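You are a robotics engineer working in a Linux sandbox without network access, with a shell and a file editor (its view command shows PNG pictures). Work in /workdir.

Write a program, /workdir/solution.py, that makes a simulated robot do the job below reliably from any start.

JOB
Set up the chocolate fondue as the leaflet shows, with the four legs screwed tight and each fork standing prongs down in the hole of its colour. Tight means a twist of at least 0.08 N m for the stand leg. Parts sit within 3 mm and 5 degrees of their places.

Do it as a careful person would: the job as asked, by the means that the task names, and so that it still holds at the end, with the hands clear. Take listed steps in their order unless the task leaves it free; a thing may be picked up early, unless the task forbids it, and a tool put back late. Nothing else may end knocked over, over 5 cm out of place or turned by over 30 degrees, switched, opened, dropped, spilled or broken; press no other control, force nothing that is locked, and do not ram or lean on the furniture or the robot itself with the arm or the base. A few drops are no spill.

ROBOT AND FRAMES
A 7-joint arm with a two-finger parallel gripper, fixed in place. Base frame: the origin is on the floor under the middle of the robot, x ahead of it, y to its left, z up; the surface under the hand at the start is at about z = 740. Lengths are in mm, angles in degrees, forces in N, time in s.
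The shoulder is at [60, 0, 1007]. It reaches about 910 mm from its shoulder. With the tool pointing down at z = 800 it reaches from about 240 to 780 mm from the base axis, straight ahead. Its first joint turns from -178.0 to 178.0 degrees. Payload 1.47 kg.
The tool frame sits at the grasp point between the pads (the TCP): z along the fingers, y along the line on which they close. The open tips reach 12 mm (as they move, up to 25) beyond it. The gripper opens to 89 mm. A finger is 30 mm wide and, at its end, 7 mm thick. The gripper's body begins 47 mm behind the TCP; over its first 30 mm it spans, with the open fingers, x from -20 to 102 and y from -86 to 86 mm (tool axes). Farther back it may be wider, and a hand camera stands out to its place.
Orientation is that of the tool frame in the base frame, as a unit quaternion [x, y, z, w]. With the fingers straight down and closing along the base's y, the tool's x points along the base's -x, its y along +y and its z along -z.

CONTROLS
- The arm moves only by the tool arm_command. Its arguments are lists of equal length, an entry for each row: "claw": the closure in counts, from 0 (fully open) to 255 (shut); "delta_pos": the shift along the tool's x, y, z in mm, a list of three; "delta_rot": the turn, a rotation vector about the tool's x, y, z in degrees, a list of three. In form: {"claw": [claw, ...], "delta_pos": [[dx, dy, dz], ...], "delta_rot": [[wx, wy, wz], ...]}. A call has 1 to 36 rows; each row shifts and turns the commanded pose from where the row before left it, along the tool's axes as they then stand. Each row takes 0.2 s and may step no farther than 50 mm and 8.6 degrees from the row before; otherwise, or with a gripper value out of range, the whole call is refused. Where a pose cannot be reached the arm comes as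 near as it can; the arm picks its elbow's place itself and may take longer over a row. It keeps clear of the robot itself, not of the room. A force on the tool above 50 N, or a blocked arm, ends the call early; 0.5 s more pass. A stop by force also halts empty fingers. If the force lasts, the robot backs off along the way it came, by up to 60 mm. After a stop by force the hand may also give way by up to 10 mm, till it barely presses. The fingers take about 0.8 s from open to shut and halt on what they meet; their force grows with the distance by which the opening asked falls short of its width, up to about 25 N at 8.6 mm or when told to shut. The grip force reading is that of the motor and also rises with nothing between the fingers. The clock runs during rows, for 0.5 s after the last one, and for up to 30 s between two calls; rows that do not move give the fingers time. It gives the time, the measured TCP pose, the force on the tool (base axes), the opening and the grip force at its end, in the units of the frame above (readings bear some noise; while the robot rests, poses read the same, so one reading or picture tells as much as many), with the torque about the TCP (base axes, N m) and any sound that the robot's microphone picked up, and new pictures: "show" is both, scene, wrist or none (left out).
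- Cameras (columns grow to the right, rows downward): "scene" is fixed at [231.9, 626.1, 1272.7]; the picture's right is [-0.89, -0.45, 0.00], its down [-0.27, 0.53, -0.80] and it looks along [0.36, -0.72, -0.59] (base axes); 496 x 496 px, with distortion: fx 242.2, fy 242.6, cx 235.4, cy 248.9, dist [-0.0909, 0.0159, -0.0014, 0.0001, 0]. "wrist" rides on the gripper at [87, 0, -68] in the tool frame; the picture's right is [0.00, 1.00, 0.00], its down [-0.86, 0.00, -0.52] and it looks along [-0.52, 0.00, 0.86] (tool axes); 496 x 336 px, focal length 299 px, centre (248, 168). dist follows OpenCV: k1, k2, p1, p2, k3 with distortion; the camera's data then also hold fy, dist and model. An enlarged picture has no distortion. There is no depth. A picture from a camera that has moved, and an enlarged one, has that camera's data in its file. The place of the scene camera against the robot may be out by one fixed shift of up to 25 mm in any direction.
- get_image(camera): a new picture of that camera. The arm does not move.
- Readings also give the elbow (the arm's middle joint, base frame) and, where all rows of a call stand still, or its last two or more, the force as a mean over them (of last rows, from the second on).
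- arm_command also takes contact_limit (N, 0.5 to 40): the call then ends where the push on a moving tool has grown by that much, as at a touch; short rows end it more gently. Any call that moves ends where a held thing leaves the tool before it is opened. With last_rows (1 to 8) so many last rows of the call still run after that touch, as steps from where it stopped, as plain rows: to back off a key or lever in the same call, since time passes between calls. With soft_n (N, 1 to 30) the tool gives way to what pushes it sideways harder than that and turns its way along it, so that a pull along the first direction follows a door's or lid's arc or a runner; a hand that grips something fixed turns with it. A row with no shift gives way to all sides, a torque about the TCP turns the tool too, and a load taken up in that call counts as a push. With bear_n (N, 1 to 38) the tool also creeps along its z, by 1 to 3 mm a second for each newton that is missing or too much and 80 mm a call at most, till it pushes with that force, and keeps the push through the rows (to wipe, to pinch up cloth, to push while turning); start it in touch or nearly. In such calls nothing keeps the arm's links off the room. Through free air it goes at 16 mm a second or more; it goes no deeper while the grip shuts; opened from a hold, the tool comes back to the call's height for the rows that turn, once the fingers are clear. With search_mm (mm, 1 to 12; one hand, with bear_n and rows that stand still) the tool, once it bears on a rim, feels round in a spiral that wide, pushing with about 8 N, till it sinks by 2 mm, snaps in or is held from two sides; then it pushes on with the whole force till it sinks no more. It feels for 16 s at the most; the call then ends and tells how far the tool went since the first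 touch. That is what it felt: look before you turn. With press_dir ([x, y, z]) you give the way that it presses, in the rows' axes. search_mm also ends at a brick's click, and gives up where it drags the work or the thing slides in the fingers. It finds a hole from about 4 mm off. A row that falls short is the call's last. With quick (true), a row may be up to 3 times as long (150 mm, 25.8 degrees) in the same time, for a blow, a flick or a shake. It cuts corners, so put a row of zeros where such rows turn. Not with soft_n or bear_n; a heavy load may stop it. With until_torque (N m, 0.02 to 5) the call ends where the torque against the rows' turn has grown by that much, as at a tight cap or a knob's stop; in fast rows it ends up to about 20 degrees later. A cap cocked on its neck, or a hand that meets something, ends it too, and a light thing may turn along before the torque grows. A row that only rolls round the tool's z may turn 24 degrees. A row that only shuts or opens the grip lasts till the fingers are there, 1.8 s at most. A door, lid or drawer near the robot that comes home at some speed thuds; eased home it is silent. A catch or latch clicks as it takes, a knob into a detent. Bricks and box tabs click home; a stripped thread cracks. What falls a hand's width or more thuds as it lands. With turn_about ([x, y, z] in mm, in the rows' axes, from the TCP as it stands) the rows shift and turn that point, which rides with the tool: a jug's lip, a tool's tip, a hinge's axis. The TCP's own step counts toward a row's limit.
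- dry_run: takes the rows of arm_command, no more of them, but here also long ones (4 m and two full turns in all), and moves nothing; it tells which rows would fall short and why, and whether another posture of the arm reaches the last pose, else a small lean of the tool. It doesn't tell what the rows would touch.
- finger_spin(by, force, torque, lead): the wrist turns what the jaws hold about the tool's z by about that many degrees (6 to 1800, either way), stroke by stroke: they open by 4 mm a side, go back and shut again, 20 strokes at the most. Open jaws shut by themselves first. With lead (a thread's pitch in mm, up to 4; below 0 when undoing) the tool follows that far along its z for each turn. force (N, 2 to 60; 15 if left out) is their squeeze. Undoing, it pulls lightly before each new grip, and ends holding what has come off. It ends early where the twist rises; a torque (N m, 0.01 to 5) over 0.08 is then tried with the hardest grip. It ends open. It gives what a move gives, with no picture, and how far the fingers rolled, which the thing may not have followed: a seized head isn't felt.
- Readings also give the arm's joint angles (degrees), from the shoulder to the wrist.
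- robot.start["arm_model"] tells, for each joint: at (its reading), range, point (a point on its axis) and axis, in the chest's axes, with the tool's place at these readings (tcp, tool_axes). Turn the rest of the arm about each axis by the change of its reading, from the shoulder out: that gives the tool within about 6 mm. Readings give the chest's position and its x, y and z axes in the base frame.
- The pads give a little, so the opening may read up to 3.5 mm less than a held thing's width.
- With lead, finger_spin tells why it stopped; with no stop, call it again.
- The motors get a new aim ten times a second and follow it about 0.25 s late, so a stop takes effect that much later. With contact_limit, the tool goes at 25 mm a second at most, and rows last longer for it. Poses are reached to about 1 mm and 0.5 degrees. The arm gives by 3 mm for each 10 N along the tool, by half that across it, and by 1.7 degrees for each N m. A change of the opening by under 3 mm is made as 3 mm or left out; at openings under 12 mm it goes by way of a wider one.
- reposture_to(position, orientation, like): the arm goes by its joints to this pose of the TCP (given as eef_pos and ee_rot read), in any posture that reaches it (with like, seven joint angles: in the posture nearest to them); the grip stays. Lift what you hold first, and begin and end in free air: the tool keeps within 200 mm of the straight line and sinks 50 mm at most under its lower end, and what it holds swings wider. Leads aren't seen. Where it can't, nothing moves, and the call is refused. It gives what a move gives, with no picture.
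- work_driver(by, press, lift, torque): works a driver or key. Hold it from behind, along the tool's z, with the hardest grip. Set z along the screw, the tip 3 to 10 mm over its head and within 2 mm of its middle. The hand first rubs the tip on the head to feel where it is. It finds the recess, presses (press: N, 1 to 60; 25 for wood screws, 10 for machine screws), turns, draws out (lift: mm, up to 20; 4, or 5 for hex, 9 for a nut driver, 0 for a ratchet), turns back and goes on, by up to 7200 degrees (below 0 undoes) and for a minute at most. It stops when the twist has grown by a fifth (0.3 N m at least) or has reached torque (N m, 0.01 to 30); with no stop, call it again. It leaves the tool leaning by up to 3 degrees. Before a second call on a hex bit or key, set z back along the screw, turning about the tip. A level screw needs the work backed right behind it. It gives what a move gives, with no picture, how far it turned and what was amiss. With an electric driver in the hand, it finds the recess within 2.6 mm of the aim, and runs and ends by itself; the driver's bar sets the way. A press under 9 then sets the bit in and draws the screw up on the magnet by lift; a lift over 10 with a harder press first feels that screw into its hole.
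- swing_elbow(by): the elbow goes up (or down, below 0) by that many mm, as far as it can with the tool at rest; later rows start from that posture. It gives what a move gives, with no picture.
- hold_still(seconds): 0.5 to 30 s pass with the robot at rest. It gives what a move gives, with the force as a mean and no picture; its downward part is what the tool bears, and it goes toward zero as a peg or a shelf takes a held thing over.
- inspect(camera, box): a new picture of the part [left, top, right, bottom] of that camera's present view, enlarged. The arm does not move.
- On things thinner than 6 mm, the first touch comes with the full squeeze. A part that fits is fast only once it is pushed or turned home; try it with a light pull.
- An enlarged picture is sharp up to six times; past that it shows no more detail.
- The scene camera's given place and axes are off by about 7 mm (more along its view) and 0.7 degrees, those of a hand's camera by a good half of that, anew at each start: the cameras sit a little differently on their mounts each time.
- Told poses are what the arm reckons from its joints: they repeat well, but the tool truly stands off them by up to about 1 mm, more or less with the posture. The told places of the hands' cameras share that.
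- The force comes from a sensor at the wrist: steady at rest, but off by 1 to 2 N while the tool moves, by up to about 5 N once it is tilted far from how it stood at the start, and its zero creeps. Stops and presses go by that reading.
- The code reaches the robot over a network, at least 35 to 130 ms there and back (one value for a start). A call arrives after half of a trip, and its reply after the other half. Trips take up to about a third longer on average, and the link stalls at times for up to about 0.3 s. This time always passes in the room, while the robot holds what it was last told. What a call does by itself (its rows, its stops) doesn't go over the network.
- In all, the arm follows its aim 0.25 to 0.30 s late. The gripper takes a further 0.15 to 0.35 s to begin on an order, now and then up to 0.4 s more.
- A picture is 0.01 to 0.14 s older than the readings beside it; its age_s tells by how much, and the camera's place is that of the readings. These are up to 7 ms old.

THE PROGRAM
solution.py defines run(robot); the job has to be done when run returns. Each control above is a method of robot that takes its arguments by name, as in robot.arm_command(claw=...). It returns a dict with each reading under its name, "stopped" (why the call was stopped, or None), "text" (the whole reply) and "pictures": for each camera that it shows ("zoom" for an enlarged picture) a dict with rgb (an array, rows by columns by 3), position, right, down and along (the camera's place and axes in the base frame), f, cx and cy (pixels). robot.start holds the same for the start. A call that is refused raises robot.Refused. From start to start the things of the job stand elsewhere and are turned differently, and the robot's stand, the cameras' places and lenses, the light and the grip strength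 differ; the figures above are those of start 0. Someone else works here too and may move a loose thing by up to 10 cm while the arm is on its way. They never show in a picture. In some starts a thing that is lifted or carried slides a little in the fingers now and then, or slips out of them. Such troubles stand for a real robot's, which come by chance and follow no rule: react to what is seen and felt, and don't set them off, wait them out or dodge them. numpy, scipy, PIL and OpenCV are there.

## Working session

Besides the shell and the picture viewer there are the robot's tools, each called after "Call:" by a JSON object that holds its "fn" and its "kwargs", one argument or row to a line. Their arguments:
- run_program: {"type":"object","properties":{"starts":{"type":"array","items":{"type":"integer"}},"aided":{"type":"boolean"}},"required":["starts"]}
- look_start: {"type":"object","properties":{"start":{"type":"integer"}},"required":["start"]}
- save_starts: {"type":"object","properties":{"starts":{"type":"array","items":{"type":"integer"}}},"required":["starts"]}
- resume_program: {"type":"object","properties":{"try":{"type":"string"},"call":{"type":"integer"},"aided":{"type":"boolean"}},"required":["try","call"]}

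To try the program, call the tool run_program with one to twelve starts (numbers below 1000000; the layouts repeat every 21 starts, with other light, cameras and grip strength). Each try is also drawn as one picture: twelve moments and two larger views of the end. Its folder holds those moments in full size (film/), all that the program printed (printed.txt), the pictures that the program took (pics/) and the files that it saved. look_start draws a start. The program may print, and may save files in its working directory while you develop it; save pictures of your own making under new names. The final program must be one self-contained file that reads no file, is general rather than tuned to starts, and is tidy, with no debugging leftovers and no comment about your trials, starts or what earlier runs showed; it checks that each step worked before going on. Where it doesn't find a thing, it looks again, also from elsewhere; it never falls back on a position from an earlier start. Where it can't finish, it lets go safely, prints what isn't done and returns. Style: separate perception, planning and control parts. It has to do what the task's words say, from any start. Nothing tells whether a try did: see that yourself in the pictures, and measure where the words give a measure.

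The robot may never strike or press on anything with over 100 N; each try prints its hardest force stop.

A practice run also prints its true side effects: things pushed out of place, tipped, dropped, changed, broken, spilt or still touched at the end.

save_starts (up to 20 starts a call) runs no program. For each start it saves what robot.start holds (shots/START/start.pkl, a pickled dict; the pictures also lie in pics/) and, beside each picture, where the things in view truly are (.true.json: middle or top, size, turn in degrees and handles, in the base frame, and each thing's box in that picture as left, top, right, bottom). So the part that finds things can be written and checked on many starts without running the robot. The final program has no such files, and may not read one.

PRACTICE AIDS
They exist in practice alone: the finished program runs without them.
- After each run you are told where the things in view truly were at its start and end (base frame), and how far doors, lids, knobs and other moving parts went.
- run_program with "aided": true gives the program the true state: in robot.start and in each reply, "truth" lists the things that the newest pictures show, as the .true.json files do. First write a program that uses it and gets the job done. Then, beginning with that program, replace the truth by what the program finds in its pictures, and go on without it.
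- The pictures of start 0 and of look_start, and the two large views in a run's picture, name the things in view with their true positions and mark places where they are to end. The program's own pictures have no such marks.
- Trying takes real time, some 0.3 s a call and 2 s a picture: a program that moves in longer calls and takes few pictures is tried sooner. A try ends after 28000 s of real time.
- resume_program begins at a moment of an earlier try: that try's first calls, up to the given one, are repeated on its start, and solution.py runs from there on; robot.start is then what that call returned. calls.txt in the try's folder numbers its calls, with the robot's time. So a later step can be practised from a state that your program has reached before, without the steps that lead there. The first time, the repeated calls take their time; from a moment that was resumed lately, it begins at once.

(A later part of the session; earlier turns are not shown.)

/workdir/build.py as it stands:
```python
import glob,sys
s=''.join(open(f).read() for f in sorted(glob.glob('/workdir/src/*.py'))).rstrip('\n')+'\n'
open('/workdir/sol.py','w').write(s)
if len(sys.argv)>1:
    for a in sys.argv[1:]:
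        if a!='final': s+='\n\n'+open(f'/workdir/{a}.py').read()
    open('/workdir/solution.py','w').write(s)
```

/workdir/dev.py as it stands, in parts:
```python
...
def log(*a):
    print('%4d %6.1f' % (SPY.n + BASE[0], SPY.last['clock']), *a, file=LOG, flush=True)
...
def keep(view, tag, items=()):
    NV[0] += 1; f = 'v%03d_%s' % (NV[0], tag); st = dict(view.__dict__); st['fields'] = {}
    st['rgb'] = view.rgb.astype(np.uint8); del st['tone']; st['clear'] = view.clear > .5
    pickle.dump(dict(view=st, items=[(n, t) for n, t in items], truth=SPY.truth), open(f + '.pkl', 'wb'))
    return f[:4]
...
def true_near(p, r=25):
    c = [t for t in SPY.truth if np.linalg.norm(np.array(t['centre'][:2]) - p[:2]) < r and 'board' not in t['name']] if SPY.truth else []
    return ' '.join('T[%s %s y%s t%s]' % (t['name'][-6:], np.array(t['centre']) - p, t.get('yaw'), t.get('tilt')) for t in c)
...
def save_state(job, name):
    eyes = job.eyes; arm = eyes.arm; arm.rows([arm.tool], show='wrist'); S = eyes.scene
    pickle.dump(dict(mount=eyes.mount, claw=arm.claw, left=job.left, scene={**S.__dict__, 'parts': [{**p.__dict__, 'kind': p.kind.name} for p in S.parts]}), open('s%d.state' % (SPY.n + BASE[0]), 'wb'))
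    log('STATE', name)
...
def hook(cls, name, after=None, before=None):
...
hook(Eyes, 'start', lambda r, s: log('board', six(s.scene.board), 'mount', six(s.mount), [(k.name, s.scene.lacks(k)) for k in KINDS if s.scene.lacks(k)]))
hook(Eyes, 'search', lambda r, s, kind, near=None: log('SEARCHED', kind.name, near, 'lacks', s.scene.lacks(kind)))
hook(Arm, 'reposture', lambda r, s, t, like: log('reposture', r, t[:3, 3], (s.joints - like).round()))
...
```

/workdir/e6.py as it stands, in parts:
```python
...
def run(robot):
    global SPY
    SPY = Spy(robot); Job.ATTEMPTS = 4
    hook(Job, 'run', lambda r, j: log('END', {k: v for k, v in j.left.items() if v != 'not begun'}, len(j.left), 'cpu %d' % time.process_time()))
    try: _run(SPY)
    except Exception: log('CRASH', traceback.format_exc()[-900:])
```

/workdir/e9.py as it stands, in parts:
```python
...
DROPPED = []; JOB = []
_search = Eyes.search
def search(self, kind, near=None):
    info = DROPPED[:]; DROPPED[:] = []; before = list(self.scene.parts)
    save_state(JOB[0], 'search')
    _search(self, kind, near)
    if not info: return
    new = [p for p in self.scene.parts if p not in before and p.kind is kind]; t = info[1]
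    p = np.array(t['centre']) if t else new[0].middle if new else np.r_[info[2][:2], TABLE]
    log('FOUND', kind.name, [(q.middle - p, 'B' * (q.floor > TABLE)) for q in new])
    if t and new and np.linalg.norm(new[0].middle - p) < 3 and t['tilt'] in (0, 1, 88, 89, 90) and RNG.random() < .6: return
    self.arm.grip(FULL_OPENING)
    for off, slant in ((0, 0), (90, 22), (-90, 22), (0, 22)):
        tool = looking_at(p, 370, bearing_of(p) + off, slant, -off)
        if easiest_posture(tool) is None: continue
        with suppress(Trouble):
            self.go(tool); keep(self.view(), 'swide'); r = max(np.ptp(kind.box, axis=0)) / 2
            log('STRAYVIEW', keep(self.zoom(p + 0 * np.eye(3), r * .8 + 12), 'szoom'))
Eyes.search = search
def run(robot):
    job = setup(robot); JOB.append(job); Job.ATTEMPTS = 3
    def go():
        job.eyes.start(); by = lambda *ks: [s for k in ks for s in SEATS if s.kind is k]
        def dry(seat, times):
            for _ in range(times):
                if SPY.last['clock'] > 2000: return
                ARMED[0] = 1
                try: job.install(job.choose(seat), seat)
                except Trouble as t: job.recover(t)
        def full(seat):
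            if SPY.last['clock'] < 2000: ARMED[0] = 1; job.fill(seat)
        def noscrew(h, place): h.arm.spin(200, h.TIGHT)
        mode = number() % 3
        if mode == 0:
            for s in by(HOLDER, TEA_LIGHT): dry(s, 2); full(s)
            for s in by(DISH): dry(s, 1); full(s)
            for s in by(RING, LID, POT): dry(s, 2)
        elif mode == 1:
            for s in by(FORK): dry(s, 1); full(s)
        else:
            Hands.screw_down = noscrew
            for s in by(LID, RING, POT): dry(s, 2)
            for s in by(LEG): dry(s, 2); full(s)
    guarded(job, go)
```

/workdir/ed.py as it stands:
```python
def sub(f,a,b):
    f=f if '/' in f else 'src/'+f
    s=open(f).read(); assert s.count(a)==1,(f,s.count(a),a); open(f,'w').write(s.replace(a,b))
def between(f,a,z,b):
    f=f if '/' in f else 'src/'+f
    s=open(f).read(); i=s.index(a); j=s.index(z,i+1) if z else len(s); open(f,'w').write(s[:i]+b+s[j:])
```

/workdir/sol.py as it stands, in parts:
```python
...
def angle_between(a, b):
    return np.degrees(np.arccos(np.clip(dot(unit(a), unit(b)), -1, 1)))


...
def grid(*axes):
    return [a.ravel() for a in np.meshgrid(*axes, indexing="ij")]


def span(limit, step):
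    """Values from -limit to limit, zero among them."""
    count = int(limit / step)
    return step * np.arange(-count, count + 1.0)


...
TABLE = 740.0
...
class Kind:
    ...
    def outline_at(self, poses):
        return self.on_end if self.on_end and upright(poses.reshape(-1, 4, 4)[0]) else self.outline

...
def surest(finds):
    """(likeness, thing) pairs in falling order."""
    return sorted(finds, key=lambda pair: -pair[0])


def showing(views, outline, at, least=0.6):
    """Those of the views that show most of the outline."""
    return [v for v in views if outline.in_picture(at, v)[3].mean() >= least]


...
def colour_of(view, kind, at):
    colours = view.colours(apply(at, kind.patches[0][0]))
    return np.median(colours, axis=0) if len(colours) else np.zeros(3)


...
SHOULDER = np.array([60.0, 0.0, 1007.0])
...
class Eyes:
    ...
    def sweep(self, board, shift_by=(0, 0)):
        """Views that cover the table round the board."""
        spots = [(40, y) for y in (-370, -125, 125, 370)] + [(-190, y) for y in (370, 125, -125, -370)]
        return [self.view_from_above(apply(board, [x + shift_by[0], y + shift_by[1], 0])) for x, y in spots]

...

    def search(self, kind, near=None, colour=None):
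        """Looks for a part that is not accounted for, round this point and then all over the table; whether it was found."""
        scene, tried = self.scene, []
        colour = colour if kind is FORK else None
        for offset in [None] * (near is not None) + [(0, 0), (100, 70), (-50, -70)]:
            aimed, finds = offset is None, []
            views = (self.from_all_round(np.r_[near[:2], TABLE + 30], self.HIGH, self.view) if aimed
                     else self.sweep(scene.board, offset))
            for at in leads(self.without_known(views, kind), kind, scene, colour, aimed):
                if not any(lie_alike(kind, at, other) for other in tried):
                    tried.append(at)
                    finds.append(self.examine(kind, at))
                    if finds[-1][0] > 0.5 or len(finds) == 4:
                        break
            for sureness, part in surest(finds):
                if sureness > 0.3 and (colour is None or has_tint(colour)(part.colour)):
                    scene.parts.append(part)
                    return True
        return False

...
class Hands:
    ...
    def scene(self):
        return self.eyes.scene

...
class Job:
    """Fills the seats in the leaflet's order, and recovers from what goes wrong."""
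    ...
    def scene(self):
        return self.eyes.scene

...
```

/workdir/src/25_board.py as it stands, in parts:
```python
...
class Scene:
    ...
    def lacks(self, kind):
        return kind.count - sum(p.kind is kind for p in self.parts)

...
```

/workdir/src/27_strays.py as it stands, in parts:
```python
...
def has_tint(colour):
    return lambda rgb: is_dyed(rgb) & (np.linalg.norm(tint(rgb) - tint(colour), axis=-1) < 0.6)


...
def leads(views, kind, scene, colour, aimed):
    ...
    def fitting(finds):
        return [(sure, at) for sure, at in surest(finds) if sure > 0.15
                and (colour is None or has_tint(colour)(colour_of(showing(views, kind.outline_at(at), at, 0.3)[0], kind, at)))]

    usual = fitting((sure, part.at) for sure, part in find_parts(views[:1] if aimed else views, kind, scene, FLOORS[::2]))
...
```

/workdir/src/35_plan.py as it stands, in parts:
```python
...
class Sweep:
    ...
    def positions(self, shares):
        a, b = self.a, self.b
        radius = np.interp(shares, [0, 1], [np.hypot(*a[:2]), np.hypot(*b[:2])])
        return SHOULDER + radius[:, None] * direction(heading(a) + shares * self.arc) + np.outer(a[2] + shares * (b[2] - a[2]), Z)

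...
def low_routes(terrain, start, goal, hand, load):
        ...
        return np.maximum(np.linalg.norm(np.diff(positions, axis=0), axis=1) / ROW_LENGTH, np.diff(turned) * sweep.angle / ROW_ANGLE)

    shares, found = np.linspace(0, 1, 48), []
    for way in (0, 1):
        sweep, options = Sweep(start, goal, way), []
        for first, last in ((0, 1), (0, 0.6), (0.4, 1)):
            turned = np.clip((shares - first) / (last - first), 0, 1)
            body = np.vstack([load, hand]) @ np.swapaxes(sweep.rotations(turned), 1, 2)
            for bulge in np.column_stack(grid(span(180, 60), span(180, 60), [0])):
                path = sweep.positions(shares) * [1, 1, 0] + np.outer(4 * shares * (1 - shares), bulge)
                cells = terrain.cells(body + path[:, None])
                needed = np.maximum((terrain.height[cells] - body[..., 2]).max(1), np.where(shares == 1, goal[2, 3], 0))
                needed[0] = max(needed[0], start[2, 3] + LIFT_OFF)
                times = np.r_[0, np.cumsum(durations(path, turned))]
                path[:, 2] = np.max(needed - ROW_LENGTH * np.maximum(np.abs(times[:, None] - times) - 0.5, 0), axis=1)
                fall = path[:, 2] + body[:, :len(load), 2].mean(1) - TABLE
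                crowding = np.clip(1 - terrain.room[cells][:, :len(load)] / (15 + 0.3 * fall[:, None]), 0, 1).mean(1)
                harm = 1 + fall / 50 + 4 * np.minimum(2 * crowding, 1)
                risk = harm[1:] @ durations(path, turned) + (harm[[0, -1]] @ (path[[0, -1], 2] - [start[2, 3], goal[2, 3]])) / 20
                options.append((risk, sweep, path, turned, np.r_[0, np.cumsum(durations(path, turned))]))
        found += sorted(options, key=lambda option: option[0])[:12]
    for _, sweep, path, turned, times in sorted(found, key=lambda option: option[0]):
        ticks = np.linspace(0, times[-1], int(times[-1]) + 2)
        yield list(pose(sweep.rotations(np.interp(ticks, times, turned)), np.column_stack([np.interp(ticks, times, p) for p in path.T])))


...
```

```bash
cd /workdir && cat src/22_parts.py; cat lg.sh tr.sh dr.sh; cat t44.py
```

```text
# ======================================================================================
# Perception: what the parts look like
# ======================================================================================


def revolve(profile, at=np.eye(4), pitch=3.5):
    """Points on the surface swept by a line of (radius, height) pairs turning about z."""
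    points = []
    for (r0, z0), (r1, z1) in zip(profile, profile[1:]):
        for share in np.linspace(0, 1, int(np.hypot(r1 - r0, z1 - z0) / pitch) + 2):
            radius, count = r0 + share * (r1 - r0), int(2 * np.pi * max(r0, r1) / pitch) + 4
            points.append(radius * direction(np.arange(count) * 360 / count) + Z * (z0 + share * (z1 - z0)))
    return apply(at, np.vstack(points))


def circle(radius, height):
    return radius * direction(np.arange(0, 360, 20.0)) + Z * height


def strip(heights, offsets=(0,)):
    """Points along a rod's axis, and to either side of it as it lies."""
    height, offset = grid(heights, offsets)
    return np.outer(height, Z) + np.outer(offset, Y)


def is_orange(rgb):
    return (rgb[..., 0] > 1.5 * rgb[..., 1] + 3) & (rgb[..., 0] > 1.8 * rgb[..., 2] + 3)


def is_yellowish(rgb):
    return (rgb[..., 1] > 1.25 * rgb[..., 2] + 5) & (rgb[..., 0] > 0.95 * rgb[..., 1]) & (rgb[..., 0] < 1.9 * rgb[..., 1])


def is_plain(rgb):
    return np.ptp(rgb, axis=-1) < 0.25 * rgb.max(-1) + 10


def is_white(rgb):
    return is_plain(rgb) & (rgb.mean(-1) > 110)


def is_dark(rgb):
    return is_plain(rgb) & (rgb.mean(-1) < 120)


def is_vivid(rgb):
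    return np.ptp(rgb, axis=-1) > 0.35 * rgb.max(-1) + 10


def is_dyed(rgb):
    return is_vivid(rgb) | (rgb.min(-1) > 115)


def is_not(test):
    return lambda rgb: ~test(rgb)


@dataclass
class Rest:
    """A way in which a part can rest, and how to scan for it."""

    pose: np.ndarray
    height: float           # of its clearest edges
    yaws: tuple = (0,)
    cue: Outline = None     # what to scan for, if not the part's outline and patches
    patches: list = None


@dataclass(eq=False)
class Kind:
    """What parts of one kind have in common."""

    name: str
    count: int
    surface: np.ndarray     # points on it
    outline: Outline
    patches: list           # (points on it, test of their colour)
    rests: list
    bright: tuple = None    # points on it that are much brighter than other points on it
    sure: float = 0.5       # the likeness in a wide view that needs no closer look
    on_end: Outline = None  # its outline when it stands upright, if that differs

    def __post_init__(self):
        self.box = np.array([self.surface.min(0), self.surface.max(0)])
        self.middle = self.box.mean(0)

    def outline_at(self, poses):
        return self.on_end if self.on_end and upright(poses.reshape(-1, 4, 4)[0]) else self.outline

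    @property
    def is_rod(self):
        return self in (LEG, FORK)


def lying(height, slope):
    """The pose of a rod that lies along x with its origin at this height."""
    return shift(z=TABLE + height) @ turn(Y, 90 - slope)


STANDING = shift(z=TABLE)
ANY_TURN = np.arange(0, 360, 5.0)
POT_HANDLE = shift(52, 0, 44) @ turn(Y, 85)
HANDLE_PATCH = [(strip(np.arange(104, 168, 4), (-2.5, 2.5)), is_dyed)]
HANDLE_CUE = Outline().sides((102, 168), 6.0, 16)
IN_RACK = lying(FORK_REST_HEIGHT, 0)

LEG = Kind(
    "leg", 4, revolve([(11.2, 0), (11.2, 9), (8, 13.4), (8, 70), (3.3, 70), (3.3, 79.5)]),
    Outline().sides((1.5, 8), 11.25, 5).sides((9.7, 12.7), (10.7, 8.35), 3).sides((16, 68), 7.82, 10)
    .sides((71.5, 76.5), 3.35, 4).end(79.4, 2.3, True, 5).end(0, 11.25, False, 9).end(70.2, 7.82, True, 9),
    [(strip(np.arange(3, 68, 4), (-3, 3)), is_dark)],
    [Rest(lying(11.7, -3), 10, ANY_TURN), Rest(STANDING, 5, cue=Outline().rim(5, 11.5), patches=[(circle(9, 5), is_dark)])],
    bright=(strip([72.5, 74.5, 76.5], (-1.8, 0, 1.8)), strip([50, 56, 62, 66], (-4, 0, 4))), sure=1.0,
    on_end=Outline().sides((1.5, 8), 11.25, 3).sides((16, 68), 7.82, 10).end(0, 11.25, False, 7).end(9, 11.25, False, 9)
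    .rim(70.2, 7.82, 24).rim(77.9, 3.35, 12).rim(79.5, 1.8, 8))
HOLDER = Kind(
    "tea light holder", 1, revolve([(23.5, 0), (23.5, 15.6), (19.5, 15.6)]),
    Outline().rim(15.6, 23.47).rim(15.6, 20.7).sides((2, 14), 23.5, 2).end(0, 23.3, False),
    [(circle(21.5, 16), is_yellowish), (circle(8, 12), is_yellowish)],
    [Rest(STANDING, 16)])
TEA_LIGHT = Kind(
    "tea light", 1, revolve([(19.2, 0), (19.2, 18), (0, 18)]),
    Outline().rim(18, 19.2, 48).sides((2, 16), 19.2, 5).end(0, 19, False, 12),
    [(circle(12, 16), is_white), (circle(5, 16), is_white)],
    [Rest(STANDING, 18)], on_end=Outline().rim(18, 19.2, 48))
RING = Kind(
    "ring", 1, np.vstack([revolve([(68, 9.5), (68, 13.5), (44, 13.5)]), revolve([(56, 0), (57, 0)])]),
    Outline().rim(13.7, 68.2, 72).rim(12.9, 43.25, 48),
    [(circle(56, 13.5), is_dark)],
    [Rest(STANDING, 13.5)])
POT = Kind(
    "pot", 1, np.vstack([revolve([(38, 0), (53, 18), (52.4, 62), (48.8, 62), (48.8, 20), (35, 5)]),
                         revolve([(9, 0), (11, 62), (0, 66)], POT_HANDLE)]),
    Outline().rim(61.2, 52.35, 48).rim(61.2, 48.85, 48).sides((8, 58), (9.0, 11.5), 16, POT_HANDLE),
    [(circle(50.6, 62), is_not(is_plain)), (circle(25, 55), is_not(is_orange)),
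     (apply(POT_HANDLE, strip(np.arange(10, 60, 5), (-4, 4))), is_orange)],
    [Rest(STANDING, 62, cue=Outline().rim(62, 52.4, 48).rim(62, 48.85, 48), patches=[(circle(25, 55), is_not(is_orange))])])
LID = Kind(
    "lid", 1, revolve([(47, 0), (53.3, 7), (53.3, 9), (8, 20), (13.1, 28), (13.1, 36), (9, 40), (0, 40)]),
    Outline().rim(7.4, 53.35, 72).rim(40.1, 9.05, 18).end(28, 13.1, False, 9, angles=(0, 180)),
    [(circle(40, 12), is_orange), (circle(25, 16), is_orange)],
    [Rest(STANDING, 7)])
DISH = Kind(
    "dish", 4, revolve([(27.7, 0), (27.7, 32), (24.2, 32), (24.2, 4)]),
    Outline().rim(32, 27.75, 48).rim(32, 25.3, 24).sides((4, 30), 27.75, 7).end(0.7, 27.2, False, 16),
    [(circle(26, 32), is_white), (circle(10, 28), is_plain)],
    [Rest(STANDING, 32)], on_end=Outline().rim(32, 27.75, 48).rim(32, 25.3, 24))
FORK = Kind(
    "fork", 6, revolve([(3.5, 0), (3.5, 20), (2, 25), (2, 100), (6, 100), (6, 170)]),
    Outline().sides((105, 160), 6.0, 16).sides((28, 96), 1.6, 10).sides((3, 17), 3.3, 4)
    .end(99.7, 4.6, False, 7).end(169.3, 3.6, True, 7).sides((163, 168), (5.7, 4.0), 3),
    HANDLE_PATCH + [(strip([103, 105], (-2.5, 2.5)), is_dyed), (strip([165, 167], (-2, 2)), is_dyed),
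                    (strip(np.arange(25, 96, 4), (-5, 0, 5)), is_not(is_vivid))],
    [Rest(IN_RACK, FORK_REST_HEIGHT, ANY_TURN[:36], HANDLE_CUE, HANDLE_PATCH),
     Rest(lying(1, 2.2), 6, ANY_TURN[:36], HANDLE_CUE, HANDLE_PATCH)],
    bright=(strip(np.arange(104, 150, 5), (-3, 3)), strip(np.arange(104, 150, 5), (-11, 11))), sure=0.45,
    on_end=Outline().sides((105, 160), 6.0, 16).sides((68, 96), 1.6, 6).end(99.7, 4.6, False, 7)
    .end(169.3, 3.6, True, 7).sides((163, 168), (5.7, 4.0), 3))
KINDS = [POT, LID, RING, DISH, HOLDER, TEA_LIGHT, FORK, LEG]


def merit(views, kind, poses, blur):
    """The score of a part's outline at these poses, marked down where its colours are wrong."""
    result = score(views, kind.outline_at(poses), poses, blur)
    for points, test in kind.patches:
        pixels = [v.project(apply(poses, points)) for v in views]
        seen = [v.sees(uv) for v, uv in zip(views, pixels)]
        right = sum((test(sample(v.rgb, uv)) & s).sum(-1) for v, uv, s in zip(views, pixels, seen))
        result = result * np.clip((right + 0.5) / (0.7 * sum(s.sum(-1) for s in seen) + 0.5), 0.1, 1)
    if kind.bright:
        light, dark = (np.mean([sample(v.tone, v.project(apply(poses, p))) for v in views], axis=0) for p in kind.bright)
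        hidden = ~np.any([v.sees(v.project(apply(poses, kind.bright[0]))) for v in views], axis=0)
        brighter = np.clip(0.3 + 1.2 * (light - dark.mean(-2, keepdims=True)).max(-1), 0.3, 1)
        result = result * np.where(hidden, 0.75, brighter).mean(-1)
    return result


def surest(finds):
    """(likeness, thing) pairs in falling order."""
    return sorted(finds, key=lambda pair: -pair[0])


def showing(views, outline, at, least=0.6):
    """Those of the views that show most of the outline."""
    return [v for v in views if outline.in_picture(at, v)[3].mean() >= least]


def likeness(views, kind, at, blur=0.8):
    """How sure it is, from 0 to 1, that the views show a part of this kind at this pose."""
    views = showing(views, kind.outline_at(at), at)
    return float(merit(views, kind, at, blur)) if views else 0.0


def upright(at):
    return at[2, 2] > 0.9


def pivot_of(kind, at):
    """The middle of what a part is best known by."""
    return np.zeros(3) if upright(at) else 135 * Z if kind is FORK else kind.middle


def first_guess(views, kind, start):
    """The pose near a scan's hit that also tells which way the part points."""
    if not upright(start):
        along, yaws = (span(21, 3), span(10, 5)) if kind is LEG else (span(36, 3), span(2, 2))
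        poses = around(start, along, span(3, 3), np.r_[yaws, yaws + 180], pivot_of(kind, start))
    elif kind is POT:
        poses = around(start, [0], [0], np.arange(0, 360, 1.5))
    else:
        poses = around(start, span(3, 1.5), span(3, 1.5))
    return poses[np.argmax(merit(views, kind, poses, 1.5))]


def nearby(kind, start, limit, step):
    """Poses within limit of start in which a part can rest: shifted and turned on its support only."""
    turns = not upright(start) or kind is POT
    return around(start, span(limit + step * turns, step), span(limit, step), span(turns * (step + limit / 2), step),
                  pivot_of(kind, start))


def settle(views, kind, start, limit):
    """The pose of a part that rests within limit of start."""
    poses = nearby(kind, start, limit, 1.5)
    at = poses[np.argmax(merit(views, kind, poses, 1.2))]
    return best_of(views, kind.outline_at(at), nearby(kind, at, 1, 0.5), 0.5)


def pinpoint(views, kind, start, limit):
    """The same to a fraction of a pixel, by the outline alone, and how well that matches."""
    outline, poses = kind.outline_at(start), nearby(kind, start, limit, 1.5)
    best = poses[np.argsort(-score(views, outline, poses, 1.2))[:4]]
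    at = best_of(views, outline, np.concatenate([nearby(kind, t, 1, 0.5) for t in best]), 0.6)
    fine = fit(views, outline, at, [0.5, 0.5, 0, 0, 0, 0.5 * (not upright(at) or kind is POT)], reaches=(0.8, 0.6))
    matches = score(views, outline, np.array([at, fine]), 0.6)
    return (fine, matches[1]) if matches[1] > matches[0] - 0.03 else (at, matches[0])


def measured(view, kind, start, limit):
    """The same from one close view. A rod that lies may be farther off along its axis, or the other way round."""
    at, match = pinpoint([view], kind, start, limit)
    for yaw, trust in ((0, 1.0), (180, 0.7)) if kind.is_rod and not upright(start) else ():
        poses = around(start, span(30, 2), span(limit, 1.5), yaw + span(9, 3), pivot_of(kind, start))
        other, better = pinpoint([view], kind, best_of([view], kind.outline, poses), 3)
        if trust * better > match:
            at, match = other, better
    return at, match


def vouched(views, kind, at):
    """The mean likeness of a part in all views that show it: they agree only at its true height."""
    sure = [likeness([v], kind, settle([v], kind, at, 1.5)) for v in showing(views, kind.outline, at, 0.7)]
    return sum(sure) / (len(sure) + 0.2)


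def colour_of(view, kind, at):
    colours = view.colours(apply(at, kind.patches[0][0]))
    return np.median(colours, axis=0) if len(colours) else np.zeros(3)


def socket_outline():
    """The four sockets under the ring, as far as they show from a low angle."""
    outline = Outline()
    for x, y in STUDS:
        outline.sides((0.7, 8), 7.5, 6, shift(x, y)).end(0, 7.5, False, 13, shift(x, y), (10, 170))
    return outline


SOCKETS = socket_outline()
RING_FROM_LOW = Outline().rim(13.6, 68.1, 72).rim(13.2, 43.8, 48).end(9.3, 68.1, False, 24, angles=(20, 160)).sides((10, 13), 68.2, 3)
RING_TURNS = np.arange(0, 90, 0.5)


def socket_matches(view, at):
    """How well a view from a low angle shows the sockets of the ring at this pose, for each of the ring's turns."""
    def shifted(start, limit):
        across = pose(view.camera[:3, :3], at[:3, 3])
        return across @ shift(*grid(span(limit, 0.5), span(limit, 0.5))) @ inverse(across) @ start

    def radius_of_sight(height):
        share = (at[2, 3] + height - points[..., 2:]) / (view.eye[2] - points[..., 2:])
        return np.linalg.norm((points + (view.eye - points) * share - at[:3, 3])[..., :2], axis=-1)

    at = best_of([view], RING_FROM_LOW, shifted(at, 5), 0.7)
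    poses = shifted(at, 0.5)[:, None] @ turn(Z, RING_TURNS)
    uv, normals, scale, seen = SOCKETS.in_picture(poses, view)
    points = SOCKETS.edges(poses, view.eye)[0]
    radii = radius_of_sight(9), radius_of_sight(13.5)
    seen &= (np.minimum(*radii) > 69) | (np.maximum(*radii) < 42.5)
    values = dot(sample(view.field(0.6 / np.median(scale)), uv), doubled(normals))
    return np.max(np.sum(values * seen, -1) / np.maximum(seen.sum(-1), 20), axis=0)


def best_turn(matches):
    """The ring's turn that matches best, and by how much it beats all quite different ones."""
    best = RING_TURNS[np.argmax(matches)]
    return best, matches.max() - matches[np.abs(wrap(RING_TURNS - best, 90)) > 8].max()


def as_gripped(view, kind, at):
    """The pose of a part that the fingers have closed on, and which still rests on its support."""
    outline, poses = kind.outline_at(at), around(at, span(3, 0.75), span(3, 0.75))
    near = poses[np.argmax(score([view], outline, poses, 1.0, least=0.3) * (1 - 0.03 * distance(poses, at)))]
    return fit([view], outline, near, [1, 1, 0, 0, 0, 0.5 * (not upright(at))], reaches=(1.5, 1, 0.7))


def in_hand(view, kind, at):
    """The pose of a held part that was at this one, and may have slid or swung between the pads since.

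    Its distance from the camera shows only faintly, so it is taken to have crept straight down
    unless the picture clearly says otherwise.
    """
    def match(poses, blur):
        return score([view], outline, poses, blur, least=0.3)

    def best(downs, acrosses, swings, spread):
        down, across, swing = grid(downs, acrosses, swings)
        poses = pads @ shift(down, across) @ turn(Z, swing) @ inverse(pads) @ at
        doubt = 0.006 * np.abs(down) + 0.02 * np.abs(across) + 0.008 * np.abs(swing)
        return fit([view], outline, poses[np.argmax(match(poses, 1.2) * (1 - doubt))], spread, pads, (2, 1.5, 1, 0.7))

    pads = frame(view.tool[:3, 1], -Z, apply(view.tool, 15 * Z))
    outline, sag = kind.outline_at(at), {LEG: 0.3, FORK: 0.3, POT: 1.0}.get(kind, 0)
    crept = best(np.arange(-1, 4.1, 1), [0], [0], [1, 0, 1, 0, sag, 0])
    slid = best(np.arange(-6, 18.1, 1.5), span(9, 1.5), span(16, 2), [1, 0.1, 0.5, 0, sag, 1])
    return slid if match(slid, 0.8) > 1.2 * match(crept, 0.8) + 0.05 else crept


POT_MOUTH = Outline().rim(61.2, 52.35, 96).rim(61.2, 48.85, 96)


def under_lid(view, at):
    """The pose of the pot, by the part of its mouth that shows beside the lid above it."""
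    poses = around(at, span(3, 0.5), span(3, 0.5))
    near = poses[np.argmax(score([view], POT_MOUTH, poses, 1.0, least=0.1) * (1 - 0.03 * distance(poses, at)))]
    found = fit([view], POT_MOUTH, near, [1, 1, 0, 0, 0, 0], reaches=(1.5, 1, 0.7))
    return found if score([view], POT_MOUTH, found, 0.8, least=0.1) > 0.4 else at


def on_seat(views, kind, at):
    """The pose of a part that was put down at this one, which it may have missed, and how sure that is."""
    if kind is FORK:
        x, y, z = grid(span(6, 0.5), span(6, 0.5), span(6, 2))
        outline, poses, spread = FORK.on_end, at @ shift(z=z) @ turn(X, x) @ turn(Y, y), [0.3, 0.3, 1, 1, 1, 0]
    else:
        outline, poses, spread = kind.outline_at(at), shift(*grid(span(5, 1), span(5, 1), span(8, 1))) @ at, [1, 1, 1, 1, 1, kind is POT]
    found = best_of(views, outline, poses, 1.0)
    if kind is POT:
        found = best_of(views, outline, found @ turn(Z, span(30, 0.5)), 1.0)
    found = fit(views, outline, found, spread, reaches=(2, 1.2, 0.8))
    return found, float(score(views, outline, found, 0.8))
#!/bin/bash
for d in "$@"; do echo "== $d"; sed -n '/board \[/,$p' runs/$d/log.txt | grep -v "${X:-reposture True\|above\|measure.* ok}" | sed 's/  */ /g; s/\[ /[/g' | cut -c1-${W:-260}; done
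#!/bin/bash
for d in "$@"; do echo "== $d"; grep -A${A:-0} --no-group-separator "TROUBLE\|CRASH\|END {\|REFUSED\|board \[\|Error" runs/$d/log.txt | sed "s/  */ /g; s/\[ /[/g; s/'//g; s/fill, //; s/install, //" | cut -c1-${W:-170}; done
#!/bin/bash
for d in "$@"; do echo "== $d"; grep "DROP\|FOUND\|TROUBLE\|CRASH" runs/$d/log.txt | grep -v "TROUBLE forced" | sed "s/  */ /g; s/\[ /[/g; s/'//g; s/array//g; s/| \[.*//; s/\. / /g; s/\.\]/]/g; s/tea light holder/holder/" | awk '{t=$3; $2=""; if(t=="DROP"){sub(/ row [0-9\/]* from \[[^]]*\]/,""); sub(/ w[0-9.]*$/,""); printf "\n%s",$0} else {$1=""; printf " |%s",$0}}' | sed 's/  */ /g; s/DROP //; s/FOUND [a-z ]*/F/g; s/TROUBLE//g; s/, )/)/g' | cut -c1-${W:-230}; echo; done
import ksim; from ksim import *
ims=[]; STAT=[]
_cl=Planner.carry_low
def cl(s,grasp,start,joints,target,rise,limit):
    t0=time.process_time(); r=_cl(s,grasp,start,joints,target,rise,limit); dt=time.process_time()-t0; old=s.carry(grasp,start,joints,target,rise)[0]; k=s.part.kind; T=Terrain(s.scene,s.points)
    def st(R):
        P=np.array([apply(t@inverse(grasp.hold),k.surface[::9]) for t in R]); low=P[...,2].min(1)-TABLE; return len(R),low.mean(),((T.room[T.cells(P)]<5).mean(1)>.1).sum(),P.mean(1)
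    a=st(old); b=st(r) if r else a; STAT.append((k.name,r is not None,dt,*a[:3],*b[:3]))
    if k is not LEG or len(ims)%24<3:
        im=np.dstack([np.clip((T.height-TABLE-12)*2+(T.room==0)*40,0,255)]*3).astype(np.uint8); im=cv2.resize(im,None,fx=1.2,fy=1.2)
        for P,c in ((a[3],(0,0,255)),(b[3],(0,255,0))):
            for p in P: cv2.circle(im,tuple(int(x) for x in ((p[:2]-T.CORNER)/5*1.2)[::-1]),1+int((p[2]-TABLE)/60),c,1)
        im=im[80:330,95:385][::-1,::-1].copy(); cv2.putText(im,k.name[-6:],(2,12),0,.45,(0,255,255)); ims.append(im)
    return r
Planner.carry_low=cl
for i in map(int,sys.argv[1:]): dry(i)
for k in KINDS:
    R=np.array([s[1:] for s in STAT if s[0]==k.name],float); print(k.name[-6:],len(R),'ok %.2f cpu %.1f | old rows %.0f low %.0f haz %.1f | new rows %.0f low %.0f haz %.1f'%tuple(R.mean(0)))
tile(ims[:20],5)
```

```bash
cd /workdir && cat src/25_board.py; cat ed.py
```

```text
# ======================================================================================
# Perception: the board, the camera's calibration and the furniture
# ======================================================================================


def board_outline():
    outline = Outline()
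    hx, hy = BOARD_HALF
    for side in (1, -1):
        outline.line([-hx + 8, side * hy, BOARD_TOP - 1], [BLOCK_X[0] - 10, side * hy, BOARD_TOP - 1], 14)
    outline.line([-hx, -hy + 8, BOARD_TOP - 1], [-hx, hy - 8, BOARD_TOP - 1], 30)
    outline.line([hx, -50, BOARD_TOP - 1], [hx, 50, BOARD_TOP - 1], 10)
    outline.rim(BOARD_TOP - 0.5, 25.0, 24)
    for x, y in DISH_SEATS:
        outline.rim(BOARD_TOP - 0.5, 28.8, 20, shift(x, y))
    for x, y in HOLES:
        outline.rim(BLOCK_TOP, 11.0, 16, shift(x, y))
    return outline


def board_marks():
    """The board's sharpest edges: the rings round the holes, the stud tips and the middle seat."""
    outline = Outline().rim(BOARD_TOP - 0.3, 25.2, 48)
    for x, y in HOLES:
        outline.rim(BLOCK_TOP, 10.95, 28, shift(x, y)).rim(BLOCK_TOP, 6.0, 14, shift(x, y))
    for x, y in STUDS:
        outline.rim(STUD_TOP, 2.05, 8, shift(x, y))
    return outline


def board_signs():
    """The marks, and the dish seats: some of these show wherever a part is put on the board."""
    outline = board_marks()
    for x, y in DISH_SEATS:
        outline.rim(BOARD_TOP - 0.3, 28.6, 48, shift(x, y))
    return outline


BOARD_OUTLINE, BOARD_MARKS, BOARD_SIGNS = board_outline(), board_marks(), board_signs()
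LANDMARKS = np.array([[x, y, height] for places, height in ((HOLES, BLOCK_TOP), (STUDS, STUD_TOP), (DISH_SEATS, BOARD_TOP))
                      for x, y in places])


def find_board(view):
    """The board's rough pose if this view shows it, else None."""
    found = scan(view, BOARD_OUTLINE, [], turn(Z, np.arange(0, 360, 3.0)) @ STANDING, TABLE + BOARD_TOP, 0.15, 2.5)[:4]
    found = [t @ turn(Z, half) for _, t in found for half in (0, 180)]
    found = [best_of([view], BOARD_OUTLINE, around(t, span(8, 2), span(8, 2), span(3, 1)), 2) for t in found]
    merits = [score([view], BOARD_OUTLINE, t, 2, least=0.8) for t in found]
    return found[np.argmax(merits)] if found and max(merits) > 0.3 else None


def calibrate(views, outline, mount, board, limit):
    """Better values for the correction of the camera's told pose and for the board's pose.

    The outline is found in each view by itself, within limit of where it should be. Then both
    are chosen so that the views agree. A shift of a whole view counts less than a misfit within
    it, since the arm stands a little off its told pose.
    """
    def alone(view):
        middle = outline.rows[outline.in_picture(board, view)[3], :3].mean(0)
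        at = board
        for reach, blur in ((limit, limit / 5), (limit / 4, limit / 10)):
            poses = around(at, span(reach, blur), span(reach, blur), span(limit / 6, 1), middle)
            at = best_of([view], outline, (shift(z=span(limit, limit / 2))[:, None] @ poses).reshape(-1, 4, 4), blur)
        return fit([view], outline, at, [2, 2, 4, 0.5, 0.5, 0.5], reaches=limit / np.array([4, 6, 8]))

    def mismatch(scaled):
        parameters, misses = scaled * spread, [scaled]
        for view, marks, uv in finds:
            at = view.camera @ inverse(view.told @ mount @ nudge(parameters[:6])) @ board @ nudge(parameters[6:])
            miss = (view.project(apply(at, marks)) - uv) * view.depth(board[:3, 3]) / view.f
            misses += [(miss - miss.mean(0)).ravel() / 0.25, miss.mean(0) / 0.4]
        return np.concatenate(misses)

    spread, finds = np.array([4, 4, 8, 0.5, 0.5, 0.5, 10, 10, 0.4, 0, 0, 2]), []
    board = shift(z=TABLE - board[2, 3]) @ board
    for view in views:
        view.mount(mount)
        if outline.in_picture(board, view)[3].sum() > 60:
            at = alone(view)
            marks = LANDMARKS[view.sees(view.project(apply(at, LANDMARKS)))]
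            finds.append((view, marks, view.project(apply(at, marks))))
    solved = least_squares(mismatch, np.zeros(12), loss="soft_l1", f_scale=1.5).x * spread
    return mount @ nudge(solved[:6]), board @ nudge(solved[6:])


def track_board(view, board):
    """The board's pose as a view from near by shows it; None if it is not there any more."""
    seen = BOARD_SIGNS.in_picture(board, view)[3].sum()
    if seen < 50:
        return board
    near = best_of([view], BOARD_SIGNS, around(board, span(5, 1), span(5, 1), span(1.5 * (seen > 300), 0.5)), 1.0)
    if score([view], BOARD_SIGNS, near, 1.0, least=0) < score([view], BOARD_SIGNS, board, 1.0, least=0) + 0.08:
        near = board
    near = fit([view], BOARD_SIGNS, near, [0.3, 0.3, 0, 0, 0, 0.03], reaches=(1.5, 1.0))
    return near if score([view], BOARD_SIGNS, near, 1.0, least=0) > 0.2 else None


def hole_colours(views, board):
    """The colour of the ring round each fork hole."""
    ring = 8.5 * direction(np.arange(0, 360, 20.0))
    return [np.median(np.vstack([v.colours(apply(board, ring + [x, y, BLOCK_TOP])) for v in views]), axis=0)
            for x, y in HOLES]


def tint(rgb):
    """A colour's hue as a unit vector, which shrinks to nothing for white: the same in any light."""
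    red, green, blue = np.moveaxis(np.sqrt(rgb / np.maximum(rgb.max(-1, keepdims=True), 1)), -1, 0)
    chroma = np.stack([red - (green + blue) / 2, 0.866 * (green - blue)], -1)
    return chroma / np.maximum(np.linalg.norm(chroma, axis=-1, keepdims=True), 0.15)


def fork_for(hole, forks, colours):
    """Which of the forks belongs in this hole, given the colours of all holes; None if none does."""
    unlike = np.array([[np.linalg.norm(tint(fork.colour) - tint(colour)) for colour in colours] for fork in forks])
    pairs = zip(*linear_sum_assignment(unlike.reshape(-1, len(colours)) ** 2))
    return next((forks[i] for i, j in pairs if j == hole and unlike[i, j] < 0.8), None)


@dataclass
class Fixture:
    """Something that stands beside the board and has to be kept clear of."""

    outline: Outline
    near: tuple             # where to look for it, in the board's frame
    boxes: list             # (pose, low corner, high corner) in its own frame


LEAN = turn(Y, 30)
LEAFLET = Fixture(
    Outline().line([0, -205, 4], [0, 205, 4], 30).line([5, 212, 13], [60, 212, 108], 10)
    .line([5, -212, 13], [60, -212, 108], 10),
    (120, 260), [(shift(), [0, -215, 0], [300, 215, 5]), (LEAN, [-2, -215, 0], [2, 215, 305])])
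CARD_STAND = Fixture(
    Outline().line([0, -205, 3], [0, 205, 3], 30).line([5, 210, 3], [60, 210, 3], 8).line([5, -210, 3], [60, -210, 3], 8),
    (230, -170), [(shift(), [0, -215, 0], [200, 900, 5]), (shift(), [12, -215, 0], [22, 215, 270])])
TUBE_RACK = Fixture(
    Outline().line([5, 0, 30], [125, 0, 30], 14).line([0, 5, 30], [0, 120, 30], 10).line([130, 5, 30], [130, 120, 30], 10),
    (-140, 480), [(shift(), [-5, -5, 0], [135, 300, 36]), (shift(), [10, 15, 0], [130, 300, 165])])
TABLE_EDGE = Fixture(
    Outline().line([0, -350, 0], [0, 350, 0], 40),
    (-320, 0), [(shift(), [-500, -900, -40], [0, 900, -30])])
FIXTURES = [LEAFLET, CARD_STAND, TUBE_RACK, TABLE_EDGE]

BOARD_BOXES = [(shift(), [-BOARD_HALF[0], -BOARD_HALF[1], 0], [*BOARD_HALF, BOARD_TOP]),
               (shift(), [BLOCK_X[0], BLOCK_Y[0], BOARD_TOP], [BLOCK_X[1], BLOCK_Y[1], BLOCK_TOP]),
               (shift(), [BLOCK_X[0], -BLOCK_Y[1], BOARD_TOP], [BLOCK_X[1], -BLOCK_Y[0], BLOCK_TOP]),
               *((shift(x, y), [-2.5, -2.5, BOARD_TOP], [2.5, 2.5, STUD_TOP]) for x, y in STUDS)]
RACK_BOXES = [(shift(), [38, -28, 0], [160, 28, 9]), (shift(), [38, -28, 0], [48, 28, 27]),
              (shift(), [150, -28, 0], [160, 28, 27])]


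def find_fixture(views, fixture, board):
    at = board @ shift(*fixture.near)
    for along, across, yaws, blur in ((span(50, 3), span(48, 8), span(4, 2), 4), (span(4, 1), span(30, 2), span(2, 1), 2)):
        dx, dy, yaw = grid(along, across, yaws)
        at = best_of(views, fixture.outline, at @ shift(dx, dy) @ turn(Z, yaw), blur)
    return at


# ======================================================================================
# Perception: the scene as it is known
# ======================================================================================


def box_points(at, low, high, pitch=None):
    """Points on the top and the sides of a box; large boxes get fewer."""
    size = np.subtract(high, low)
    pitch = pitch or (4 if size.max() < 200 else 8 if size.max() < 800 else 200)
    x, y, z = grid(*(np.linspace(a, b, int((b - a) / pitch) + 2) for a, b in zip(low, high)))
    outside = np.isin(x, (low[0], high[0])) | np.isin(y, (low[1], high[1])) | (z == high[2])
    return apply(at, np.column_stack([x, y, z])[outside])


@dataclass(eq=False)
class Part:
    kind: Kind
    at: np.ndarray
    colour: np.ndarray = None
    floor: float = TABLE    # the height of what it rests on while it is loose
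    askew: bool = False     # whether it lies so that it has to be set on the table before it can go in
    placed: bool = False
    moves: int = 0          # how often it was put down on the table to be taken anew
    keyed: bool = False     # whether it is known how a ring's sockets are turned

    @property
    def middle(self):
        return apply(self.at, self.kind.middle)

    @property
    def points(self):
        return apply(self.at, self.kind.surface)


def overlap(a, b):
    """Whether two parts would be in each other's way; the large ones overhang their feet."""
    if np.linalg.norm(a.middle - b.middle) > 200:
        return False
    cores = [apply(p.at, np.outer(np.linspace(0.1, 0.9, 25) * p.kind.box[1, 2], Z))[:, :2] for p in (a, b)]
    radii = [min(p.kind.box[1, 1], 8 if p.kind is LEG else 99) for p in (a, b)]
    return np.linalg.norm(cores[0][:, None] - cores[1], axis=-1).min() < sum(radii) - (14 if max(radii) > 40 else 3)


def footprint(at, boxes):
    """What a fixed thing covers of the table: that is its first box."""
    return inverse(at), np.array(boxes[0][1:])[:, :2]


class Scene:
    """The board, the fixtures and the parts."""

    BOARD_POINTS = np.vstack([box_points(*box) for box in BOARD_BOXES])

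    def __init__(self, board):
        self.board, self.hole_colours = board, None
        self.parts, self.footprints, self.racks, self.solid = [], [], [], np.zeros((0, 3))
        self.failed_grasps = []

    def add_boxes(self, at, boxes):
        self.solid = np.vstack([self.solid] + [box_points(at @ t, low, high) for t, low, high in boxes])
        (self.racks if boxes is RACK_BOXES else self.footprints).append(footprint(at, boxes))

    def add(self, part):
        self.parts.append(part)
        if part.kind is FORK and abs(part.middle[2] - part.floor - FORK_REST_HEIGHT) < 3:
            self.add_boxes(shift(*part.at[:2, 3], TABLE) @ turn(Z, heading(part.at[:3, 2])), RACK_BOXES)

    def move_board(self, board):
        for part in self.parts:
            if part.placed:
                part.at = board @ inverse(self.board) @ part.at
        self.board = board

    def is_open(self, points, margin, racks=True):
        """Whether these points lie over the bare table, this far from its edge and all fixed things."""
        result = True
        for back, (low, high) in [footprint(self.board, BOARD_BOXES)] + self.footprints + (self.racks if racks else []):
            local = apply(back, points)[..., :2]
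            result &= ~np.all((local > low - margin) & (local < high + margin), axis=-1)
        return result

    def has_room_for(self, part, shares=(0.2, 0.7)):
        """Whether a loose part can lie so, judging by the points at these shares of its length."""
        spots = apply(part.at, np.outer(shares, part.kind.box[1, 2] * Z))
        if part.floor > TABLE:
            supported = np.all(np.abs(apply(inverse(self.board), spots)[:, :2]) < BOARD_HALF)
        else:
            racked = part.kind is FORK and spots[0, 2] > TABLE + FORK_REST_HEIGHT - 3
            supported = self.is_open(spots, 6, not racked).all()
        return (supported and np.linalg.norm((part.middle - SHOULDER)[:2]) < 930
                and not any(overlap(part, other) for other in self.parts))

    def floor_under(self, point):
        """The height of the highest thing below and round this point."""
        offsets = self.obstacles() - point
        below = offsets[(np.linalg.norm(offsets[:, :2], axis=1) < 14) & (offsets[:, 2] < -3), 2]
        return max(point[2] + below.max(initial=-np.inf), TABLE)

    def could_rest(self, kind, at, play):
        """Whether a part at this pose would be borne by something, and not sunk into the table or the board."""
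        points = apply(at, kind.surface[::3])
        over_board = np.all(np.abs(apply(inverse(self.board), points)[:, :2]) < np.subtract(BOARD_HALF, play), axis=1)
        above = (points[:, 2] - TABLE - (BOARD_TOP - 6) * over_board).min()
        return above > -play and (above < play + 6 * over_board.any()
                                  or cKDTree(points).query(self.obstacles(), distance_upper_bound=play + 3)[0].min() < np.inf)

    def obstacles(self, without=None):
        return np.vstack([self.solid, apply(self.board, self.BOARD_POINTS)]
                         + [p.points for p in self.parts if p is not without])

    def lacks(self, kind):
        return kind.count - sum(p.kind is kind for p in self.parts)

    def loose(self, kind):
        return [p for p in self.parts if p.kind is kind and not p.placed]


def find_parts(views, kind, scene, floors=(TABLE,), least=0.15):
    """(likeness, part) for further parts of this kind that the views show resting at these heights, the surest first."""
    found = []
    for view, rest, floor in itertools.product(views, kind.rests, floors):
        if floor > TABLE and rest.pose is IN_RACK:
            continue
        poses = turn(Z, np.asarray(rest.yaws, float)) @ shift(z=floor - TABLE) @ rest.pose
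        starts = scan(view, rest.cue or kind.outline_at(poses), rest.patches or kind.patches, poses, floor + rest.height, 0.12)
        for start in [at for _, at in starts if scene.has_room_for(Part(kind, at, floor=floor), [0.7])][:3 + 2 * kind.count]:
            at = first_guess([view], kind, start)
            if merit([view], kind, at, 1.5) > 0.5 * least:
                at = settle([view], kind, at, 1.5 if upright(at) else 3)
                sureness = vouched(views, kind, at) if kind is FORK else likeness([view], kind, at)
                usual = rest is kind.rests[0] and floor == TABLE
                found.append((sureness * (1 if usual else 0.75), Part(kind, at, colour_of(view, kind, at), floor)))
    kept = []
    for sureness, part in surest(found):
        if sureness > least and scene.has_room_for(part) and not any(overlap(part, other) for _, other in kept):
            kept.append((sureness, part))
    return kept
def sub(f,a,b):
    f=f if '/' in f else 'src/'+f
    s=open(f).read(); assert s.count(a)==1,(f,s.count(a),a); open(f,'w').write(s.replace(a,b))
def between(f,a,z,b):
    f=f if '/' in f else 'src/'+f
    s=open(f).read(); i=s.index(a); j=s.index(z,i+1) if z else len(s); open(f,'w').write(s[:i]+b+s[j:])
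```

```bash
cd /workdir && cat > p.py <<'EOF'
from ed import *
sub('27_strays.py','''        return [(sure, at) for sure, at in surest(finds) if sure > 0.15
                and (colour is None or has_tint(colour)(colour_of(showing(views, kind.outline_at(at), at, 0.3)[0], kind, at)))]
''','''        return [(sure, at) for sure, at in surest(finds) if sure > 0.15
                and (colour is None or any(has_tint(colour)(colour_of(view, kind, at)) for view in views))]
''')
sub('35_plan.py','''            for bulge in np.column_stack(grid(span(180, 60), span(180, 60), [0])):
                path = sweep.positions(shares) * [1, 1, 0] + np.outer(4 * shares * (1 - shares), bulge)
''','''            for power, *bulge in zip(*grid((2, 5), span(240, 60), span(240, 60), [0])):
                path = sweep.positions(shares) * [1, 1, 0] + np.outer(1 - np.abs(2 * shares - 1) ** power, bulge)
''')
sub('./dev.py',"hook(Eyes, 'search', lambda r, s, kind, near=None: log('SEARCHED', kind.name, near, 'lacks', s.scene.lacks(kind)))",
"""def _pd(p): return '%s tilt%d %s%s' % (p.middle, angle_between(p.at[:3, 2], Z), 'A' * p.askew, 'B' * int(p.floor > TABLE))
hook(Eyes, 'search', lambda r, s, kind, near=None, colour=None: log('SEARCHED', kind.name, near, _pd(s.scene.parts[-1]) if r else 'NOTHING', 'cpu %d' % time.process_time()))
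hook(None, 'identified', lambda r, vs, k, at, sc: log('examined', k.name, '%.2f' % r[0], _pd(r[1]), [keep(v, 'exam', [(k.name, r[1].at)]) for v in vs], true_near(r[1].middle, 40)))
hook(Eyes, 'without_known', lambda r, s, vs, k: log('searchviews', [keep(v, 'wide', []) for v in vs]) if len(vs) <= 4 and vs[0].f < 310 else None)
hook(Planner, 'carry_low', lambda r, *a: None if r else log('NO LOW ROUTE'))""")
between('./e9.py','def search(self','Eyes.search = search','''def search(self, kind, near=None, colour=None):
    info = DROPPED[:]; DROPPED[:] = []
    save_state(JOB[0], 'search')
    r = _search(self, kind, near, colour)
    if info:
        t = info[1]; p = np.array(t['centre']) if t else np.zeros(3); q = self.scene.parts[-1]
        log('FOUND', kind.name, (q.middle - p, 'tilt%d' % angle_between(q.at[:3, 2], Z), 'B' * int(q.floor > TABLE), 'A' * q.askew) if r else 'NOTHING')
    return r
''')
sub('./e9.py','; Job.ATTEMPTS = 3','')
sub('./e6.py','; Job.ATTEMPTS = 4','')
EOF
python3 p.py && python3 build.py && grep -n "def colours" -A8 src/20_vision.py && time python3 t44.py 1 5
```

```text
91:    def colours(self, points):
92-        uv = self.project(points)
93-        return sample(self.rgb, uv)[self.sees(uv)]
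94-
95-
96-class Outline:
97-    """The edges by which a thing shows in a picture, in its own frame.
98-
99-    A row holds a point on an axis, the axis, a radius, an angle round the axis, a kind and a
1  leg:76:3 leg:93:0 leg:118:54:2 leg:264:55:2 der:57 ght:30 ing(6):3 pot:32 lid:3 ish:18w ish:18w ish:6 ish:7 F0:90 F3:69 F4:73 F5:78 F1:72 F2:71 rep 17 rows 2153 cpu 100
5  leg:26:0 leg:36:3 leg:50:2 leg:302:50:1 der:32 ght:27 ing(6):5 pot:22 lid:5 ish:20w ish:19w ish:5 ish:3 F0:71 F3:85 F4:73 F5:85 F1:117 F2:80 rep 11 rows 1951 cpu 97
pot 2 ok 1.00 cpu 1.2 | old rows 32 low 123 haz 26.5 | new rows 28 low 58 haz 15.5
lid 2 ok 1.00 cpu 1.2 | old rows 24 low 154 haz 10.0 | new rows 18 low 122 haz 10.0
ring 2 ok 1.00 cpu 1.2 | old rows 26 low 120 haz 13.0 | new rows 20 low 74 haz 13.0
dish 8 ok 1.00 cpu 1.2 | old rows 32 low 129 haz 19.6 | new rows 23 low 33 haz 9.0
holder 2 ok 0.50 cpu 1.4 | old rows 24 low 104 haz 13.0 | new rows 22 low 87 haz 12.0
 light 2 ok 1.00 cpu 1.2 | old rows 28 low 112 haz 14.0 | new rows 22 low 56 haz 10.5
fork 12 ok 0.83 cpu 1.4 | old rows 37 low 173 haz 37.0 | new rows 31 low 75 haz 22.5
leg 19 ok 0.89 cpu 1.4 | old rows 33 low 88 haz 13.2 | new rows 28 low 39 haz 8.4
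real	3m7.294s
user	3m21.149s
sys	0m0.559s
```

```bash
cd /workdir && cat > p.py <<'EOF'
from ed import *
sub('35_plan.py','''        found += sorted(options, key=lambda option: option[0])[:12]''','''        found += sorted(options, key=lambda option: option[0])[:60]''')
sub('35_plan.py','''                cells = terrain.cells(body + path[:, None])
''','''                radii = np.linalg.norm((path - SHOULDER)[:, :2], axis=1)
                if radii.min() < min(270, *radii[[0, -1]]) or radii.max() > max(720, *radii[[0, -1]]):
                    continue
                cells = terrain.cells(body + path[:, None])
''')
EOF
python3 p.py && python3 build.py && time python3 t44.py 1 5
```

```text
1  leg:76:3 leg:93:0 leg:118:54:2 leg:264:55:2 der:57 ght:30 ing(6):3 pot:32 lid:3 ish:18w ish:18w ish:6 ish:7 F0:90 F3:69 F4:73 F5:78 F1:72 F2:71 rep 17 rows 2141 cpu 92
5  leg:26:0 leg:36:3 leg:50:2 leg:302:50:1 der:32 ght:27 ing(6):5 pot:22 lid:5 ish:20w ish:19w ish:5 ish:3 F0:71 F3:85 F4:73 F5:85 F1:117 F2:80 rep 12 rows 1921 cpu 85
pot 2 ok 1.00 cpu 0.9 | old rows 32 low 123 haz 26.5 | new rows 28 low 58 haz 15.5
lid 2 ok 1.00 cpu 1.0 | old rows 24 low 154 haz 10.0 | new rows 18 low 122 haz 10.0
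ring 2 ok 1.00 cpu 1.0 | old rows 26 low 120 haz 13.0 | new rows 20 low 74 haz 13.0
dish 8 ok 1.00 cpu 1.0 | old rows 32 low 129 haz 19.6 | new rows 23 low 33 haz 9.0
holder 2 ok 1.00 cpu 1.2 | old rows 24 low 104 haz 13.0 | new rows 20 low 62 haz 11.0
 light 2 ok 1.00 cpu 1.0 | old rows 28 low 112 haz 14.0 | new rows 22 low 56 haz 10.5
fork 12 ok 1.00 cpu 0.9 | old rows 37 low 173 haz 37.0 | new rows 29 low 53 haz 20.2
leg 19 ok 1.00 cpu 1.0 | old rows 33 low 88 haz 13.2 | new rows 26 low 27 haz 7.8
real	2m45.947s
user	2m59.912s
sys	0m0.547s
```

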